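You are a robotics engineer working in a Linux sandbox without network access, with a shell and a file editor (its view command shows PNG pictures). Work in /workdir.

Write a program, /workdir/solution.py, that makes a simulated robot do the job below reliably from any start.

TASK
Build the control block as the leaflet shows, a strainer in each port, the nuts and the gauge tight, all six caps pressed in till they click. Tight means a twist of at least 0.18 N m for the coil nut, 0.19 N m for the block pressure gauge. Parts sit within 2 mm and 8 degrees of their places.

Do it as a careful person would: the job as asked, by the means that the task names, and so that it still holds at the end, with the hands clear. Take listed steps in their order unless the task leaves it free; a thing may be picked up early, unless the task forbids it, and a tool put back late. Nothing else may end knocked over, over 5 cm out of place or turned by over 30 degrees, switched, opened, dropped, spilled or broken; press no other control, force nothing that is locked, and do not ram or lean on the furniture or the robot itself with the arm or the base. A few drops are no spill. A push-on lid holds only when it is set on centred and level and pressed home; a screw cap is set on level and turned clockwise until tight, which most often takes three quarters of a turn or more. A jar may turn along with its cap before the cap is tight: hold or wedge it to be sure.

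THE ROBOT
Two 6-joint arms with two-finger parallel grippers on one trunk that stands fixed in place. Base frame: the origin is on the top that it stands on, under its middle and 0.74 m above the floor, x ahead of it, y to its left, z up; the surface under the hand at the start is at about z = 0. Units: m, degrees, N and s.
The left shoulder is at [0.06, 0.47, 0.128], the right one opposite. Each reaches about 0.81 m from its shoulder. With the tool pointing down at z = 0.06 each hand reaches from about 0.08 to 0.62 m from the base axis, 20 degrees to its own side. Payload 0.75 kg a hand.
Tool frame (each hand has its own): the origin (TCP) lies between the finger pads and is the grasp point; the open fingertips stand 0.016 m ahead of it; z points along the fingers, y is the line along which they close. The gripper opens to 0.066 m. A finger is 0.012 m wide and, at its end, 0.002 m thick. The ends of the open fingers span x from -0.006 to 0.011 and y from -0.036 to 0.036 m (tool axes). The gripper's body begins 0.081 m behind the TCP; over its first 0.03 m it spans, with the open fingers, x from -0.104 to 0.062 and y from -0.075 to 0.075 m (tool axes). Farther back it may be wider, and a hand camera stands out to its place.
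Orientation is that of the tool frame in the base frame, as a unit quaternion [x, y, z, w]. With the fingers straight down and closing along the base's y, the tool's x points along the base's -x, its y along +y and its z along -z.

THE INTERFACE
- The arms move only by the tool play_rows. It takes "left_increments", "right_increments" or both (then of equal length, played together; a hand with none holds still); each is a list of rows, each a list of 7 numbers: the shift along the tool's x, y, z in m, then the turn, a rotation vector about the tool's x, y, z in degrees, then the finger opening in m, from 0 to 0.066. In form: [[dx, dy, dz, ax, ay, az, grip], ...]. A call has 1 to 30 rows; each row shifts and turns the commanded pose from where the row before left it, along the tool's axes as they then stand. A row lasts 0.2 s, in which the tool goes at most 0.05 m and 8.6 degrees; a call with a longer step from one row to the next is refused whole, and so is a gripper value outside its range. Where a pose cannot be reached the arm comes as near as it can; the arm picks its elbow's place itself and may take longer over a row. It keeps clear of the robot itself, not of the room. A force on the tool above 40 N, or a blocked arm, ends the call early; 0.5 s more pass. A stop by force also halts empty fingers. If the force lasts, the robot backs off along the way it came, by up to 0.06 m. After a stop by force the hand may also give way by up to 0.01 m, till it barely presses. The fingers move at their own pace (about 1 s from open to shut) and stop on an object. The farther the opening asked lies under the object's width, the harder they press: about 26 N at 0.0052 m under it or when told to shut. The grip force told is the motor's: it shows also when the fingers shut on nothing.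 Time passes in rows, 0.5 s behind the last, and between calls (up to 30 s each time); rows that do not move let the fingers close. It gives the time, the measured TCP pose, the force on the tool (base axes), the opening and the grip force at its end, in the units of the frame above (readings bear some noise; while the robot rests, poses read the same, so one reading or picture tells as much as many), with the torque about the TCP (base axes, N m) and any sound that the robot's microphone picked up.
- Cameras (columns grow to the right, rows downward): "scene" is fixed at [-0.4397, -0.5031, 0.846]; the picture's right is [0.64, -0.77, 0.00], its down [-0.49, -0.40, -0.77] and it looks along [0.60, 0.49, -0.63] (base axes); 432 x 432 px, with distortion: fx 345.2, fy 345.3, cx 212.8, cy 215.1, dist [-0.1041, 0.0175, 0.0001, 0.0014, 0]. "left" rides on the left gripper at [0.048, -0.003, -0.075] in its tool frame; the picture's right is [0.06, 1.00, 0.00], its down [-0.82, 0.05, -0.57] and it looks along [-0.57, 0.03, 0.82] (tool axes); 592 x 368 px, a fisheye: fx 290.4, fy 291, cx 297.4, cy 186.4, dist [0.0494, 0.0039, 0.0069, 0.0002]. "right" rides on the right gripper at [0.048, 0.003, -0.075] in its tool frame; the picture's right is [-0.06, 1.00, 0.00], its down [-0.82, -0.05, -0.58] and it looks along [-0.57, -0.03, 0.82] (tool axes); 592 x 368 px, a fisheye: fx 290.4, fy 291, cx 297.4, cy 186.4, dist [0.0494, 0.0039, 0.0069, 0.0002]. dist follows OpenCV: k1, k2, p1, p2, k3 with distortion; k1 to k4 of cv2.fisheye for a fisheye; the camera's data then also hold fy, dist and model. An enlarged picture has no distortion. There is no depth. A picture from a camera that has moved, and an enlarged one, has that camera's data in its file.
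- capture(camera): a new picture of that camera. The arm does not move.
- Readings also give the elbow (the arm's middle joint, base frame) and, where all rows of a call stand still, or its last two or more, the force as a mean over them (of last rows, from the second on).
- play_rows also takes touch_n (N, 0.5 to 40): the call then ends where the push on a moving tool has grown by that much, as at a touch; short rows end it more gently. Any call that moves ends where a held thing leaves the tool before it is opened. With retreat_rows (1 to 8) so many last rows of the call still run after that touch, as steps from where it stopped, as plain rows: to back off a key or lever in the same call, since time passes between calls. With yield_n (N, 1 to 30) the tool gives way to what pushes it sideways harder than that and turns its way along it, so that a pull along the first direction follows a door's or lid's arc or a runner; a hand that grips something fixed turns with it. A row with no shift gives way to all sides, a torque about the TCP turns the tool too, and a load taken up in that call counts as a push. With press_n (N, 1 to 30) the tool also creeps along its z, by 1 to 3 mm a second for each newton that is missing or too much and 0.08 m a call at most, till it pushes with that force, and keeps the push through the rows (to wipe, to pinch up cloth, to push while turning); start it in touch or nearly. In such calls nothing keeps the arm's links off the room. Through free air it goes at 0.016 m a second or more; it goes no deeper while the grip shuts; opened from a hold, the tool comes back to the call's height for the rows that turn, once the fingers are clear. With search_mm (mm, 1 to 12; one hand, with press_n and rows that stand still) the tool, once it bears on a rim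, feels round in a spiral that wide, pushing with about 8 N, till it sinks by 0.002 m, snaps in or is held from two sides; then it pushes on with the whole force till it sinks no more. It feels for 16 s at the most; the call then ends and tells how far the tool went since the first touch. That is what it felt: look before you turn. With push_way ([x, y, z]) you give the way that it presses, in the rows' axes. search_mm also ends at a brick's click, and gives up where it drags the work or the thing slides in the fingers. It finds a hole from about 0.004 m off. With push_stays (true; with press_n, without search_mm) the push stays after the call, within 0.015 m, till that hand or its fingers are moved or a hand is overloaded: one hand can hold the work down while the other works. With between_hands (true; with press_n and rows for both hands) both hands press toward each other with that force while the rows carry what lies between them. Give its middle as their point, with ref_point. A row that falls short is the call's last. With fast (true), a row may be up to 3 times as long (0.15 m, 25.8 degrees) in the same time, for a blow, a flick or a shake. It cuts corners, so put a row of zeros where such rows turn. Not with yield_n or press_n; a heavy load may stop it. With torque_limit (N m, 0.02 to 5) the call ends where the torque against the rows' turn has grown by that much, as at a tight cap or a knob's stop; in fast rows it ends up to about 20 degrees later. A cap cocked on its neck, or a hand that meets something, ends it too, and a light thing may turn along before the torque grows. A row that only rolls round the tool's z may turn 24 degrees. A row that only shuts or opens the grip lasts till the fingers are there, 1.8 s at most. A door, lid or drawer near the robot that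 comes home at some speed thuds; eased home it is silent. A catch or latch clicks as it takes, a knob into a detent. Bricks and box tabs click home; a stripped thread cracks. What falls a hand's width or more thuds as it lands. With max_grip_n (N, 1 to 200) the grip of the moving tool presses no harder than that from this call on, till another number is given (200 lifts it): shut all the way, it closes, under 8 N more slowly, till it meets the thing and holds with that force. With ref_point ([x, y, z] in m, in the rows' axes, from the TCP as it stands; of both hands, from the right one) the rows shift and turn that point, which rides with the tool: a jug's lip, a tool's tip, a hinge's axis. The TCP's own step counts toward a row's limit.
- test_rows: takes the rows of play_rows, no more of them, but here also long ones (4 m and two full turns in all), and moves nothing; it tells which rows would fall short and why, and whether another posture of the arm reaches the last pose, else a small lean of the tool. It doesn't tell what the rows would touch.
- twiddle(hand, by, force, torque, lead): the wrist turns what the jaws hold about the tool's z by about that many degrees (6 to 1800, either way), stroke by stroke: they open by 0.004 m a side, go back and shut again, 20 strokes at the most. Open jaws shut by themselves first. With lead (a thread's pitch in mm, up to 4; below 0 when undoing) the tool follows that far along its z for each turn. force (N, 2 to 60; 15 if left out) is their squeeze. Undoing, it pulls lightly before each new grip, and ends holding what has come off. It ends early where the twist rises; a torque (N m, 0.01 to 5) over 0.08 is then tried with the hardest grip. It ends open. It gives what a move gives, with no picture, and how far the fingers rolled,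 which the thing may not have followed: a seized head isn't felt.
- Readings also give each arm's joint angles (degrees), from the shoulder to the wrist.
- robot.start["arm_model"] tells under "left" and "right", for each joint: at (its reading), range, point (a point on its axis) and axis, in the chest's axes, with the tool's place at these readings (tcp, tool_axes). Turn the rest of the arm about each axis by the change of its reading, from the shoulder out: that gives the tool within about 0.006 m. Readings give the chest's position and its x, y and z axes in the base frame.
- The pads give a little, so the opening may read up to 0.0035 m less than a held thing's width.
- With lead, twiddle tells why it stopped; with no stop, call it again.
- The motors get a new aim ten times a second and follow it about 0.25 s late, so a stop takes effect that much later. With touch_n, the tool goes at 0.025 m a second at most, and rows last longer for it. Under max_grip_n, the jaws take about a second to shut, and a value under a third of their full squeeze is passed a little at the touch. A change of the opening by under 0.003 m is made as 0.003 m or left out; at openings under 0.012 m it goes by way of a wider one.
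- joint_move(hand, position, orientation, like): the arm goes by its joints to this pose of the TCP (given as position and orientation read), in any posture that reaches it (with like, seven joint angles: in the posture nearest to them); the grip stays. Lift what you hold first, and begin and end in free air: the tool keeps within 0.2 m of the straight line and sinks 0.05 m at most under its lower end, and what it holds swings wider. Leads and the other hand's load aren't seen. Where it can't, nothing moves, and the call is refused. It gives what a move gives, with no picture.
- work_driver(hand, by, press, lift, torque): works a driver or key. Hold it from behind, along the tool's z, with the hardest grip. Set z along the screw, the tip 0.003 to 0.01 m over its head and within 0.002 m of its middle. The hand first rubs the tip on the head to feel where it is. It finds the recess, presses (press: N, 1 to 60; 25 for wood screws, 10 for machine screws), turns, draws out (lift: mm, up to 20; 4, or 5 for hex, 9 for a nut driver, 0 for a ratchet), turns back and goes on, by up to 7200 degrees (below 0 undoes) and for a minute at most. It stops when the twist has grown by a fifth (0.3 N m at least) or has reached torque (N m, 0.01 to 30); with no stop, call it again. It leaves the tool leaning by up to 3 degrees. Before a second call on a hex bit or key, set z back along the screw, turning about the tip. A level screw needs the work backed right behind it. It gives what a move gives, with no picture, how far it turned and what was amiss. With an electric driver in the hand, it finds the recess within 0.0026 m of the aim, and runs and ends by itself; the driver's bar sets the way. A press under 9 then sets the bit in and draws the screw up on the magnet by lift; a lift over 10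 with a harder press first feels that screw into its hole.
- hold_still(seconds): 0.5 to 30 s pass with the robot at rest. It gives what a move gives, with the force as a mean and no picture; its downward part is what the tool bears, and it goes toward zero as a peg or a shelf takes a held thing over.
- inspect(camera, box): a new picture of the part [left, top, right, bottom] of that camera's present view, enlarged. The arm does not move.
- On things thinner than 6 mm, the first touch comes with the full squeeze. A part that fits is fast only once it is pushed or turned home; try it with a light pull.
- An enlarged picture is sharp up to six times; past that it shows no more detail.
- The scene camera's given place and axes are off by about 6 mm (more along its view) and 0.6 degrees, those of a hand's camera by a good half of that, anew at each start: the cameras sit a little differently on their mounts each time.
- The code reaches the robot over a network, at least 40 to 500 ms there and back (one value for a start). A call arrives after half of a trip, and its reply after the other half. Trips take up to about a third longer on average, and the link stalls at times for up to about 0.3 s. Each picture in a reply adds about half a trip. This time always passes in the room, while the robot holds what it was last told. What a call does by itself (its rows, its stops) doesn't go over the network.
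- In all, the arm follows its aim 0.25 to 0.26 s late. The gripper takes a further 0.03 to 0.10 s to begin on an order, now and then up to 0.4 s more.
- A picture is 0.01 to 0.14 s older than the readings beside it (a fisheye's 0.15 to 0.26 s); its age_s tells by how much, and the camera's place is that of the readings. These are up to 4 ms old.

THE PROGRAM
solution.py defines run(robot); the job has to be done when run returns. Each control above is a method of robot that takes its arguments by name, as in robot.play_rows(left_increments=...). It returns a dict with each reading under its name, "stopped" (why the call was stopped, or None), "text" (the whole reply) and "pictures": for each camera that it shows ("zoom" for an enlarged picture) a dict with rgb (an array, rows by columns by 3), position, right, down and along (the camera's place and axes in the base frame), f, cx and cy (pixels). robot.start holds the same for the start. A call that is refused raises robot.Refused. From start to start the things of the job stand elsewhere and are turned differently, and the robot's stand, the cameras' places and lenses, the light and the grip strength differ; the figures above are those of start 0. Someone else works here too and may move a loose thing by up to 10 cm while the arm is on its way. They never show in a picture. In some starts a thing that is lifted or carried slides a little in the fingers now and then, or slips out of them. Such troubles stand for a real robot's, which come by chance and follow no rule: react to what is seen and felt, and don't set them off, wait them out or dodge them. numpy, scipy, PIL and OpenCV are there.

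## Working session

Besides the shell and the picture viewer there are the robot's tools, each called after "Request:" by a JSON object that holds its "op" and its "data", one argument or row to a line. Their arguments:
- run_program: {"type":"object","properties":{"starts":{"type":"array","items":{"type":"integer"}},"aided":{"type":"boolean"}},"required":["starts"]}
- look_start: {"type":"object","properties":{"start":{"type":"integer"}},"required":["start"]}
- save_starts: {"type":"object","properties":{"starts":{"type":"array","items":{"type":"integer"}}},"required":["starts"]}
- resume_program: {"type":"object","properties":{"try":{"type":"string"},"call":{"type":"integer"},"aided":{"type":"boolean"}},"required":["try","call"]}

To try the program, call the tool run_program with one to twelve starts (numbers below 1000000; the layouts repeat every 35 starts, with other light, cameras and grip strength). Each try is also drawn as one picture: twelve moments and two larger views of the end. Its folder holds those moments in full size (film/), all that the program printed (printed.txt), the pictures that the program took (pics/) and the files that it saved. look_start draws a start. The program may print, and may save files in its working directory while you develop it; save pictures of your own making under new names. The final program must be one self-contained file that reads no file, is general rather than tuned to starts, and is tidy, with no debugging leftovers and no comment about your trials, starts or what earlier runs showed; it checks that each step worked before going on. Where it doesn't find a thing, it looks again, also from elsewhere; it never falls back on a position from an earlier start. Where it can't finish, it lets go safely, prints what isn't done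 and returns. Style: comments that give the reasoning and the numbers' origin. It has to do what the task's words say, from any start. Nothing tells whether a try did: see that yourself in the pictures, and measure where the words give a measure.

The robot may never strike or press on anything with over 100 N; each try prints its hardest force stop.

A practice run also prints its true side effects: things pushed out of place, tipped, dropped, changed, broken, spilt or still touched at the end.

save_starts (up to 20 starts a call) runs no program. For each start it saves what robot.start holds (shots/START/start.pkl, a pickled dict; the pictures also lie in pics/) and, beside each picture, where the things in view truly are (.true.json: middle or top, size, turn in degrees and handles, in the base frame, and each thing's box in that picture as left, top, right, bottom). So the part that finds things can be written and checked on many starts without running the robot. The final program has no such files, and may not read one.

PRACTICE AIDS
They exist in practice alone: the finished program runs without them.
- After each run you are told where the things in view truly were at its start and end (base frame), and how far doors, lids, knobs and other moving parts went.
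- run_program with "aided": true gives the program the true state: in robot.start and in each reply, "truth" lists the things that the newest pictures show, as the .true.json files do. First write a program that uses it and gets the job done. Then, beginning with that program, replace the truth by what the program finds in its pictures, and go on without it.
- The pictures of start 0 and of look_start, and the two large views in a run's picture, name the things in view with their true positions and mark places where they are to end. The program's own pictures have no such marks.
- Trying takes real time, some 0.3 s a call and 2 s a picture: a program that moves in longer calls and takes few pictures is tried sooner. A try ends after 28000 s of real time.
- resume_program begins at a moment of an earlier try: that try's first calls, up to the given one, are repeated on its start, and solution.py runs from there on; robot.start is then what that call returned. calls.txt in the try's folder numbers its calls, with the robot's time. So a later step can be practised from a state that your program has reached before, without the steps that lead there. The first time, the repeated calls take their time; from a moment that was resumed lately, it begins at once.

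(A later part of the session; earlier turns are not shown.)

```bash
cd /workdir && ls && ls dev dev/src runs | head -100 && wc -l dev/src/*
```

```text
dev
pics
runs
shots
solution.py
start0
tmp
dev:
__pycache__
ba0.py
ba1.py
build.py
e1.py
e2.py
ed.py
fitter.py
geo.py
h.py
hooks.py
k1.py
k2.py
kin.py
lib.py
lib_v1.py
lint.py
o.py
src
src_v1
src_v2
t1.py
t10.py
t11.py
t12.py
t13.py
t14.py
t15.py
t16.py
t17.py
t18.py
t19.py
t2.py
t20.py
t21.py
t22.py
t3.py
t4.py
t5.py
t6.py
t7.py
t8.py
t9.py
vis0.py
x.py

dev/src:
10_geom.py
20_vision.py
25_parts.py
30_arm.py
40_room.py
50_detect.py
60_bench.py
70_plan.py
80_skills.py
90_run.py

runs:
002_start2
003_start2
004_start2
005_start2
006_start2
007_start4
007_start7
007_start9
008_start7
009_start2
010_start2
011_start2
012_start2
013_start2
014_start2
015_start2
016_start2
017_start0
017_start1
017_start10
017_start11
017_start14
017_start15
017_start16
017_start18
017_start3
017_start4
017_start5
017_start8
018_start0
018_start10
018_start3
018_start4
019_start0
020_start0
020_start5
021_start0
021_start1
021_start2
022_start0
  147 dev/src/10_geom.py
  303 dev/src/20_vision.py
  136 dev/src/25_parts.py
  217 dev/src/30_arm.py
  153 dev/src/40_room.py
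  161 dev/src/50_detect.py
  227 dev/src/60_bench.py
  151 dev/src/70_plan.py
  245 dev/src/80_skills.py
  143 dev/src/90_run.py
 1883 total
```

```bash
cd /workdir && cat dev/src/10_geom.py dev/src/25_parts.py dev/src/30_arm.py
```

```text
import functools
import itertools

import cv2
import numpy as np
from scipy.ndimage import gaussian_filter1d
from scipy.optimize import linear_sum_assignment
from scipy.sparse.csgraph import dijkstra
from scipy.spatial.transform import Rotation

MM = 0.001
DEG = np.pi / 180
EX, EY, EZ = np.eye(3)
norm = np.linalg.norm


class Setback(Exception):
    """A step did not go as planned; the caller looks again and retries."""


# ---------------------------------------------------------------- poses (4 x 4 matrices, or stacks of them)

def about(axis, angle):
    i, j = (axis + 1) % 3, (axis + 2) % 3
    R = np.zeros(np.shape(angle) + (3, 3))
    R[..., axis, axis] = 1
    R[..., i, i] = R[..., j, j] = np.cos(angle)
    R[..., j, i] = np.sin(angle)
    R[..., i, j] = -R[..., j, i]
    return R


rx, ry, rz = (functools.partial(about, axis) for axis in range(3))


def turn(rotvec):
    return cv2.Rodrigues(np.array(rotvec, float))[0]


def rotvec(R):
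    return Rotation.from_matrix(R[:3, :3]).as_rotvec()


def pose(p=(0, 0, 0), R=np.eye(3)):
    T = np.zeros(np.broadcast_shapes(np.shape(p)[:-1], R.shape[:-2]) + (4, 4))
    T[..., :3, :3], T[..., :3, 3], T[..., 3, 3] = R, p, 1
    return T


def inv(T):
    return pose(-T[:3, 3] @ T[:3, :3], T[:3, :3].T)


def apply(T, X):
    return np.asarray(X) @ T[:3, :3].T + T[:3, 3]


def nudge(x):
    """The pose made of a shift x[:3] and a rotation vector x[3:]."""
    return pose(x[:3], turn(x[3:]))


def offset(A, B):
    """Shift and rotation vector that lead from pose A to pose B, in A's axes."""
    D = inv(A) @ B
    return np.r_[D[:3, 3], rotvec(D)]


def moved(T, shift):
    return pose(T[..., :3, 3] + shift, T[..., :3, :3])


def pivoted(point, motion):
    """The motion, made about `point` instead of the origin."""
    return pose(point) @ motion @ pose(-np.asarray(point))


def unit(v):
    return np.asarray(v) / (norm(v, axis=-1, keepdims=True) + 1e-12)


def angle_between(a, b):
    return np.arccos(np.clip(unit(a) @ unit(b), -1, 1))


def swing(a, b):
    """The shortest rotation that takes direction a to direction b."""
    return turn(unit(np.cross(a, b)) * angle_between(a, b))


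def heading(v):
    return np.arctan2(v[..., 1], v[..., 0])


def wrap(a):
    return (a + np.pi) % (2 * np.pi) - np.pi


def downward(yaw, lean=0.0):
    """Fingers down; the camera looks towards `yaw`, and `lean` tips the fingers that way too."""
    return rz(yaw) @ ry(np.pi - lean)


# ---------------------------------------------------------------- arm kinematics
# Link lengths and joint ranges are those of robot.start["arm_model"]. The ranges keep a margin,
# and keep the elbow and the wrist from stretching out straight.

SIDE = {"left": -1.0, "right": 1.0}
UPPER_ARM, UPPER_ARM_BEND, FOREARM, HAND = 0.30592, 11.248 * DEG, 0.29986, 0.19972
JOINT_LOW = np.array([-170, -100, 19, -110, 12, -171]) * DEG
JOINT_HIGH = np.array([170, 68, 174, 110, 123, 171]) * DEG


def shoulder(hand):
    return np.array([0.06, -0.47 * SIDE[hand], 0.128])


def links(hand, q):
    """Elbow, wrist and tool pose for the joint angles q."""
    q = np.asarray(q).T
    waist = rz(q[0])
    elbow = shoulder(hand) + (waist @ ry(q[1] + UPPER_ARM_BEND))[..., 2] * UPPER_ARM
    fore = waist @ ry(q[1] + q[2])
    wrist = elbow + fore[..., 2] * FOREARM
    R = fore @ rz(q[3]) @ ry(q[4]) @ rz(q[5])
    return elbow, wrist, pose(wrist + R[..., 2] * HAND, R)


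def forward(hand, q):
    return links(hand, q)[2]


def jacobian(hand, q, point=(0, 0, 0)):
    """How the tool's `point` moves with each joint."""
    X = forward(hand, q + np.eye(7, 6, -1) * 1e-5) @ np.r_[point, 1]
    return (X[1:, :3] - X[0, :3]).T / 1e-5


def inverse(hand, T):
    """Joint angles (elbow up) for a tool pose; a stretched arm if it is out of reach."""
    w = T[..., :3, 3] - T[..., :3, 2] * HAND - shoulder(hand)
    bend = np.arccos(np.clip(((w * w).sum(-1) - UPPER_ARM ** 2 - FOREARM ** 2) / (2 * UPPER_ARM * FOREARM), -1, 1))
    lift = (np.arctan2(norm(w[..., :2], axis=-1), w[..., 2])
            - np.arctan2(FOREARM * np.sin(bend), UPPER_ARM + FOREARM * np.cos(bend)))
    M = ry(-lift - bend) @ rz(-heading(w)) @ T[..., :3, :3]
    return np.stack([heading(w), lift - UPPER_ARM_BEND, bend + UPPER_ARM_BEND, heading(M[..., 2]),
                     np.arccos(np.clip(M[..., 2, 2], -1, 1)), np.arctan2(M[..., 2, 1], -M[..., 2, 0])], -1)
# ---------------------------------------------------------------- the parts
# Sizes (mm) were measured in close hand-camera pictures. A part's frame has its origin in the
# middle of its foot and z along its axis, the way up in which it is fitted.

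RAY_STEPS = np.r_[0.5, 1, 1.7, 2.5, np.arange(3.5, 14, 1.5), np.arange(15, 66, 3)] * MM


class Shape:
    """What all parts have in common.

    `tint` weighs red, green and blue so as to set the part off from the blue table and the grey
    block, `turns` are the ways it can rest (upright first), `lumps` its convex pieces and
    `holds` the ways to take it: closing axis, width, pad point, and how far (degrees) the hand
    may be swung round that axis.
    """

    def __init__(self, name, colour, tint, turns, lumps, holds, polarity=1):
        self.name, self.colour, self.tint, self.polarity = name, colour, np.array(tint), polarity
        self.lumps, self.holds, self.corners = lumps, holds, np.concatenate(lumps)
        self.low, self.high = self.corners.min(0), self.corners.max(0)
        self.middle, self.span = (self.low + self.high) / 2, norm(self.high - self.low) / 2
        self.rests = [pose(-EZ * (self.corners @ R[2]).min() - R @ self.middle * (1, 1, 0), R) for R in turns]

    def outline(self, eye):
        """The edges seen from `eye`; those against the background use the part's tint."""
        X, along, outward, tint, sign = self.edges(eye).arrays()
        ray = unit(eye - X)
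        sunk = np.where(self.inside(X), 4 * MM, 0)[:, None, None]  # the gauge's hub lies under its rim
        seen = ~self.inside(X[:, None] + (RAY_STEPS[:, None] + sunk) * ray[:, None]).any(1)
        X, along, outward, tint, sign, ray = (a[seen] for a in (X, along, outward, tint, sign, ray))
        aside = unit(np.cross(ray, along))
        aside *= np.sign((aside * outward).sum(1))[:, None] * 0.25 * MM
        rim = ~self.inside((X + aside)[:, None] - RAY_STEPS[:, None] * ray[:, None]).any(1) & (sign == 0)
        return X, along, outward, np.where(rim[:, None], self.tint, tint), np.where(rim, self.polarity, sign)

    def spins(self, rest):
        """Whether the part looks the same however it is turned about the vertical."""
        return self.round and abs(self.rests[rest][2, 2]) > 0.99

    def fit(self, view, placing, spread, reaches):
        return Fit(view, self.outline, placing, spread, reaches, slack=1.5)


class Turned(Shape):
    """A round part: its (radius, height) profile, further (radius, height, polarity) circles,
    the height at which it is held and the tilts (degrees) at which it can lie."""
    round = True

    def __init__(self, name, colour, tint, profile, circles, held_at, tilts, polarity=1):
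        self.profile = np.array(profile) * MM
        self.circles = [(r * MM, z * MM, sign) for r, z, sign in circles]
        self.radius, self.height = self.profile.max(0)
        r, z = self.profile.T
        self.levels = z + np.arange(len(z)) * 1e-7
        ring = np.array([rz(a)[:, 0] for a in np.arange(24) * 15 * DEG])
        pieces = np.split(self.profile, np.flatnonzero(np.diff(z) == 0) + 1)
        lumps = [np.concatenate([ring * radius + EZ * level for radius, level in piece]) for piece in pieces]
        holds = [(EY, 2 * np.interp(held_at * MM, self.levels, r), EZ * held_at * MM, 180),
                 (EZ, self.height, EZ * self.height / 2, 0)]
        super().__init__(name, colour, tint, [ry(tilt * DEG) for tilt in (0, *tilts)], lumps, holds, polarity)

    def inside(self, X):
        radius = np.interp(X[..., 2], self.levels, self.profile[:, 0])
        return (norm(X[..., :2], axis=-1) < radius - 1e-4) & (X[..., 2] > 5e-5) & (X[..., 2] < self.height - 5e-5)

    def edges(self, eye):
        edges = Outline()
        chain = np.r_[[(0, 0)], self.profile, [(0, self.height)]]
        steps = unit(np.diff(chain, axis=0))
        for (r, z), before, after in zip(self.profile, steps, steps[1:]):
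            if before[0] * after[1] > before[1] * after[0]:  # hollow corners show no clear edge
                edges.circle((0, 0, z), r, int(20 + 1.5 * r / MM), slope=heading((before + after)[::-1] * [1, -1]))
        for (r0, z0), (r1, z1) in zip(self.profile, self.profile[1:]):
            if r0 == r1 and z1 - z0 > 3 * MM:
                edges.flanks(eye, EZ * z0, r0, z1 - z0, int((z1 - z0) / (1.5 * MM)))
        for r, z, sign in self.circles:
            edges.circle((0, 0, z), r, int(10 + 2.5 * r / MM), BRIGHT, sign)
        return edges


class Coil(Shape):
    """The coil: a body round the bore and a terminal block on its -x side."""
    round = False
    # middle x, half length, half width, corner radius, bottom, top
    BLOCKS = np.array([(0, 20, 18, 4.5, 0, 44), (-31, 12, 11.5, 2.5, 0, 28)]) * MM
    SOCKET = np.array([-31.5, 0, 28]) * MM
    BEVEL = 0.6 * MM

    def __init__(self):
        lumps = [np.array([(x + a * (length - c), b * (width - d), z) for a in (-1, 1) for b in (-1, 1)
                           for c, d in ((0, r / 2), (r / 2, 0)) for z in (z0, z1)])
                 for x, length, width, r, z0, z1 in self.BLOCKS]
        turns = [ry(a * DEG) for a in (0, 90, -90, 180)] + [rx(a * DEG) for a in (90, -90)]
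        holds = [(EY, 0.036, EZ * 0.030, 180), (EX, 0.040, EZ * 0.037, 30), (EZ, 0.044, EZ * 0.022, 180)]
        super().__init__("coil", "black", -BRIGHT, turns, lumps, holds)

    def inside(self, X):
        found = False
        for x, length, width, r, z0, z1 in self.BLOCKS:
            d = norm(np.maximum(np.abs(X[..., :2] - (x, 0)) - (length - r, width - r), 0), axis=-1) - r
            e = np.abs(X[..., 2] - (z0 + z1) / 2) - (z1 - z0) / 2
            found = found | ((d < -1e-4) & (e < -1e-4) & (d + e < -self.BEVEL - 1e-4))
        return found

    def edges(self, eye):
        edges = Outline()
        for x, length, width, r, z0, z1 in self.BLOCKS:
            for out, along, half, span in ((EX, EY, length, width), (EY, EX, width, length)):
                for side, (z, up), (a, b) in itertools.product((-1, 1), ((z0, -1), (z1, 1)), ((1, 0), (0, 1))):
                    middle = EX * x + side * out * (half - a * self.BEVEL) + EZ * (z - up * b * self.BEVEL)
                    edges.line(middle - along * (span - r), middle + along * (span - r),
                               side * out * (1 + b) + EZ * up * (1 + a), int(span / (2 * MM)))
            for a, b in itertools.product((-1, 1), (-1, 1)):
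                edges.flanks(eye, np.array([x + a * (length - r), b * (width - r), z0 + MM]), r, z1 - z0 - 2 * MM, 10)
        for z in (0, 0.044):
            edges.circle((0, 0, z), 0.0069, 30, BRIGHT, -1)
        edges.circle(self.SOCKET, 0.0073, 30, BRIGHT, 1)
        return edges


STRAINER = Turned("strainer", "metal", WARM, [(6.3, 0), (6.9, 0.6), (6.9, 21.4), (6.3, 22)],
                  [(4.9, 22, 0), (4.9, 0, 0)], 18, [90])
PORT_CAP = Turned("port cap", "red", (1, -1, 0),
                  [(5.8, 0), (7, 1.2), (7, 8), (13, 8), (13, 10.5), (10, 10.5), (10, 23), (9, 24)],
                  [], 17, [48.6, 103.5, 180])
GAUGE = Turned("gauge", "metal", (1, 0, -0.5),
               [(5.3, 0), (6.1, 0.8), (6.1, 17.2), (8, 17.2), (8, 27), (23.4, 27), (24.3, 27.9), (24.3, 47.4),
                (24.3, 50), (23.8, 50.5)], [(22.2, 50.5, 0), (1.8, 48.8, -1)], 41, [56, 90, 180], polarity=0)
SPACER = Turned("spacer", "green", (-0.7, 1.4, -0.7), [(13.6, 0), (14, 0.4), (14, 8.6), (13.6, 9)],
                [(7.7, 9, 0), (7.7, 0, 0)], 6, [90])
COIL = Coil()
NUT = Turned("nut", "metal", WARM, [(12.6, 0), (13.2, 0.6), (13.2, 13.4), (12.6, 14)],
             [(6.8, 14, 0), (6.8, 0, 0)], 7, [90])
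TERMINAL_CAP = Turned("terminal cap", "yellow", (0.4, 0.4, -0.8),
                      [(5.8, 0), (7, 1.2), (7, 8), (9.5, 8), (9.5, 22.6), (8.1, 24)], [], 17, [90, 180])
SHAPES = [STRAINER, PORT_CAP, GAUGE, SPACER, COIL, NUT, TERMINAL_CAP]
# ---------------------------------------------------------------- one arm

OPEN = 0.066
PAD = np.array([0, 0, 0.012])  # the tapered fingers touch near their ends, this far ahead of the TCP
WIDE_VIEW = (126, 0, 466, 340)  # the part of a hand camera's picture that the gripper's body leaves free


class Arm:
    """Moves one arm to true poses. `q`, `reading` and `aim` are in the robot's own, uncorrected terms."""

    # Friction and weight make each joint stop short of its aim, so the aim has to lie this far beyond
    # it on the way down (first row) and up. SAG adds to that for each metre that the arm stands out
    # from the joint. These are measured values to start from; hop() keeps them up.
    LAG = np.array([[-0.3, 0.32, -0.3, 0, -0.07, -0.28], [0.3, 0.33, 0.15, 0, -0.05, 0.28]]) * DEG
    SAG = np.array([[0, -4.7, -2.2, 0, 0, 0], [0, -1.6, -0.9, 0, 0, 0]]) * DEG
    FINE = np.array([0.05, 0.1, 0.1, 0.1, 0.15, 0.4]) * DEG  # a joint that moves less has no clear way
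    STIFFNESS = np.array([43, 265, 227, 78, 37, 10.4])  # N m per radian that a joint is held off its aim

    def __init__(self, robot, hand):
        self.robot, self.hand, self.lag = robot, hand, self.LAG.copy()
        self.offsets, self.base, self.mount, self.mount_doubt = np.zeros(6), np.eye(4), np.eye(4), 5 * MM
        self.load = None  # the part in the fingers, with its pose in the tool frame
        self.sounds = []
        self.read(robot.start)
        self.aim, self.grip = self.reading, OPEN
        picture = robot.start["pictures"][hand]
        self.lens = inv(self.reading) @ camera_pose(picture)
        self.focal, self.centre = picture["f"], np.array([picture["cx"], picture["cy"]])
        self.frame = np.array(picture["rgb"].shape[1::-1])

    def read(self, reply):
        def get(name):
            return reply[f"{self.hand}_{name}"]
        self.reading = pose(get("position"), Rotation.from_quat(get("orientation")).as_matrix())
        self.angles, self.width = get("joint angles"), get("gripper_width")
        # The quaternion and the joint angles are both rounded to about 0.1 degrees; the position is finer.
        side, q = SIDE[self.hand], inverse(self.hand, self.reading)
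        J = 10 * jacobian(self.hand, q)
        self.q = q + np.linalg.solve(1.3 * np.eye(6) + J.T @ J, np.delete(self.angles, 2) * (side, 1, 1, side, 1, side) * DEG - q)
        self.twist = -np.array(get("wrist_torque")) @ self.reading[:3, 2]  # against a clockwise turn
        self.sounds += [line for line in reply.get("text", "").splitlines() if "heard" in line]

    def tool_at(self, q):
        return self.base @ forward(self.hand, q + self.offsets)

    @property
    def tool(self):
        return self.tool_at(self.q)

    def joints_for(self, T):
        return inverse(self.hand, inv(self.base) @ T) - self.offsets

    def allows(self, q):
        return ((q > JOINT_LOW) & (q < JOINT_HIGH)).all(-1) & (q[..., 2] + self.offsets[2] > JOINT_LOW[2])

    def look(self, point=None, radius=0.06):
        """A wide view, or one that is enlarged to show `radius` around a point."""
        box = WIDE_VIEW
        if point is not None:
            Y = apply(inv(self.tool @ self.mount @ self.lens), point)
            half = np.clip(self.focal * radius / norm(Y), 60, 170)
            middle = self.centre + self.focal * angle_between(Y, EZ) * unit(Y[:2])  # a fisheye maps angles
            middle = np.clip(middle, half, self.frame - half)
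            box = np.r_[middle - half, middle + half]
        picture = self.robot.inspect(camera=self.hand, box=[int(edge) for edge in box])["pictures"]["zoom"]
        return View(picture, self)

    def send(self, rows, **options):
        """Plays rows; returns why the robot stopped early, if it did."""
        try:
            reply = self.robot.play_rows(**{f"{self.hand}_increments": rows}, **options)
        except self.robot.Refused as refusal:
            return f"refused: {refusal}"
        self.read(reply)
        return reply["stopped"]

    def play(self, aims):
        for first in range(0, len(aims), 30):
            rows = []
            for aim in aims[first:first + 30]:
                step = offset(self.aim, aim)
                rows.append([*map(float, step[:3]), *map(float, step[3:] / DEG), self.grip])
                self.aim = aim
            stopped = self.send(rows)
            if stopped:
                self.sync()
                raise Setback(stopped)

    def set_grip(self, width):
        self.grip = float(np.clip(width, 0, OPEN))
        self.play([self.aim])

    def holding(self):
        """Whether there is still something between the fingers."""
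        self.send([[0.0] * 7])
        return self.width > 0.005

    def heard(self, sound):
        return any(sound in line for line in self.sounds)

    def by_joints(self, aim):
        """A joint move to the aim; returns why the robot stopped early, if it did."""
        reply = self.robot.joint_move(hand=self.hand, position=aim[:3, 3].tolist(), like=self.angles,
                                      orientation=Rotation.from_matrix(aim[:3, :3]).as_quat().tolist())
        self.aim = aim
        self.read(reply)
        return reply["stopped"]

    def sync(self):
        """Makes the robot's commanded pose known again after a stop."""
        try:
            self.by_joints(forward(self.hand, self.lagged(self.q, 0)))
        except self.robot.Refused:
            self.aim = self.reading  # a stop leaves it at the measured pose

    def lagged(self, target, way):
        """The joint aim that brings the joints to `target` when they come from the side `way`."""
        forearm = FOREARM * np.sin(target[1] + target[2])
        lag = self.lag + self.SAG * (0, UPPER_ARM * np.sin(target[1] + UPPER_ARM_BEND) + forearm, forearm, 0, 0, 0)
        return target + lag.mean(0) + (lag[1] - lag[0]) / 2 * way

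    def steps(self, waypoints, stride=0.035):
        """Aims along straight joint-space legs, each within a row's limits, easing in and out."""
        path = np.array([inverse(self.hand, self.aim), *waypoints])
        path[:, 2] = np.maximum(path[:, 2], UPPER_ARM_BEND + 4 * DEG)
        fine = np.concatenate([np.linspace(a, b, 12)[:-1] for a, b in zip(path, path[1:])] + [path[-1:]])
        tools = forward(self.hand, fine)
        cost = [offset(a, b) for a, b in zip(tools, tools[1:])]
        cost = np.r_[0, np.cumsum([max(norm(c[:3]) / stride, norm(c[3:]) / (7 * DEG)) + 1e-9 for c in cost])]
        marks = np.linspace(0, cost[-1], int(np.ceil(cost[-1])) + 1)
        if len(marks) > 2:
            marks = np.sort(np.r_[marks, marks[1] / 3, marks[-1] - marks[1] / 3])
        aims = list(forward(self.hand, np.transpose([np.interp(marks[1:], cost, column) for column in fine.T])))
        return aims + aims[-1:]

    def follow(self, waypoints):
        path = [self.q, *waypoints]
        self.play(self.steps([self.lagged(b, np.clip((b - a) / DEG, -1, 1)) for a, b in zip(path, path[1:])]))

    def glide(self, T, step=0.012):
        """Moves the tool along a straight line to T."""
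        start = self.tool
        count = int(np.ceil(norm(T[:3, 3] - start[:3, 3]) / step + 1e-9))
        way = np.clip((self.joints_for(T) - self.q) / self.FINE, -1, 1)
        line = [self.joints_for(start @ nudge(offset(start, T) * k / count)) for k in range(1, count + 1)]
        self.play(self.steps([self.lagged(q, way) for q in line], step * 1.01))

    def rise(self, height):
        """Lifts the tool straight up, as far towards `height` as the arm reaches."""
        heights = np.linspace(height, 0, 10)
        self.glide(moved(self.tool, EZ * heights[self.allows(self.joints_for(
            moved(self.tool, EZ * heights[:, None]))).argmax()]))

    def hop(self, T, free=True):
        """A short move to T by the joints, which lands twice as closely as rows do.

        If it ends in free air, the lag is learnt from it: mostly from what exceeds the usual scatter.
        """
        target = self.joints_for(T)
        way = np.clip((target - self.q) / self.FINE, -1, 1)
        try:
            stopped = self.by_joints(forward(self.hand, self.lagged(target, way)))
        except self.robot.Refused:
            return self.glide(T)
        if stopped:
            self.sync()
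            raise Setback(stopped)
        record('hop', self.hand, target, way, self.lagged(target, way), self.q, free, self.load and self.load.shape.name)  #D
        if free:
            short = np.clip(target - self.q, -0.7 * DEG, 0.7 * DEG)
            short = 0.8 * short - 0.6 * np.clip(short, -0.25 * DEG, 0.25 * DEG)
            self.lag += short * (1, 1, 1, 0.5, 0.5, 0.5) * np.array([way == -1, way == 1])
            self.lag = np.clip(self.lag, self.LAG - DEG, self.LAG + DEG)

    def settle(self, T, tolerance, rise, point=PAD, tries=6):
        """Comes down to T, again and again till the readings put the tool's `point` where T would.

        Small corrections get lost in the joints' friction, while a fresh way down lands within about
        0.4 mm sideways. Returns what is still missing.
        """
        for n in range(tries):
            if n or (self.tool - T)[2, 3] < 3 * MM:
                self.hop(moved(T, EZ * 7 * MM))
            self.hop(T)
            miss, ease = apply(T, point) - apply(self.tool, point), 1 + 0.15 * n
            if norm(miss[:2]) < tolerance * ease and abs(miss[2]) < rise * ease:
                break
        self.tries = n + 1  #D
        if norm(miss[:2]) > 2.5 * MM:
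            raise Setback("the hand does not get to its place")
        return miss

    def push(self, forces, point):
        """Bears down at the tool's `point` with one of the forces after the other, till something snaps.

        Each joint's aim is set off by as much as its share of the load bends it. An aim that merely
        lies lower would tilt the soft arm and push aslant.
        """
        rest = self.q
        bend = -jacobian(self.hand, rest + self.offsets, point)[2] / self.STIFFNESS
        way = np.clip(5 * bend / self.FINE, -1, 1)
        start = apply(self.tool, point)  #D
        for force in forces:
            if self.heard("snap"):
                break
            self.play(self.steps([self.lagged(rest, way) + force * bend], 0.004))
            note('push', force, apply(self.tool, point) - start, np.round((self.q - rest) / DEG, 1).tolist(), STATE['reply'][self.hand + '_wrist_force'], self.sounds)  #D
        self.play(self.steps([self.lagged(self.q, 0)], 0.01))

    def roll(self, by, step=22 * DEG, **options):
        """Turns the last joint alone, clockwise as seen from behind; returns why it stopped early."""
        count = int(abs(by) / step) + 1
        stopped = self.send([[0, 0, 0, 0, 0, float(by / count / DEG), self.grip]] * count, **options)
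        self.aim = self.aim @ pose(R=rz(by))
        if stopped:
            self.sync()
        return stopped
```

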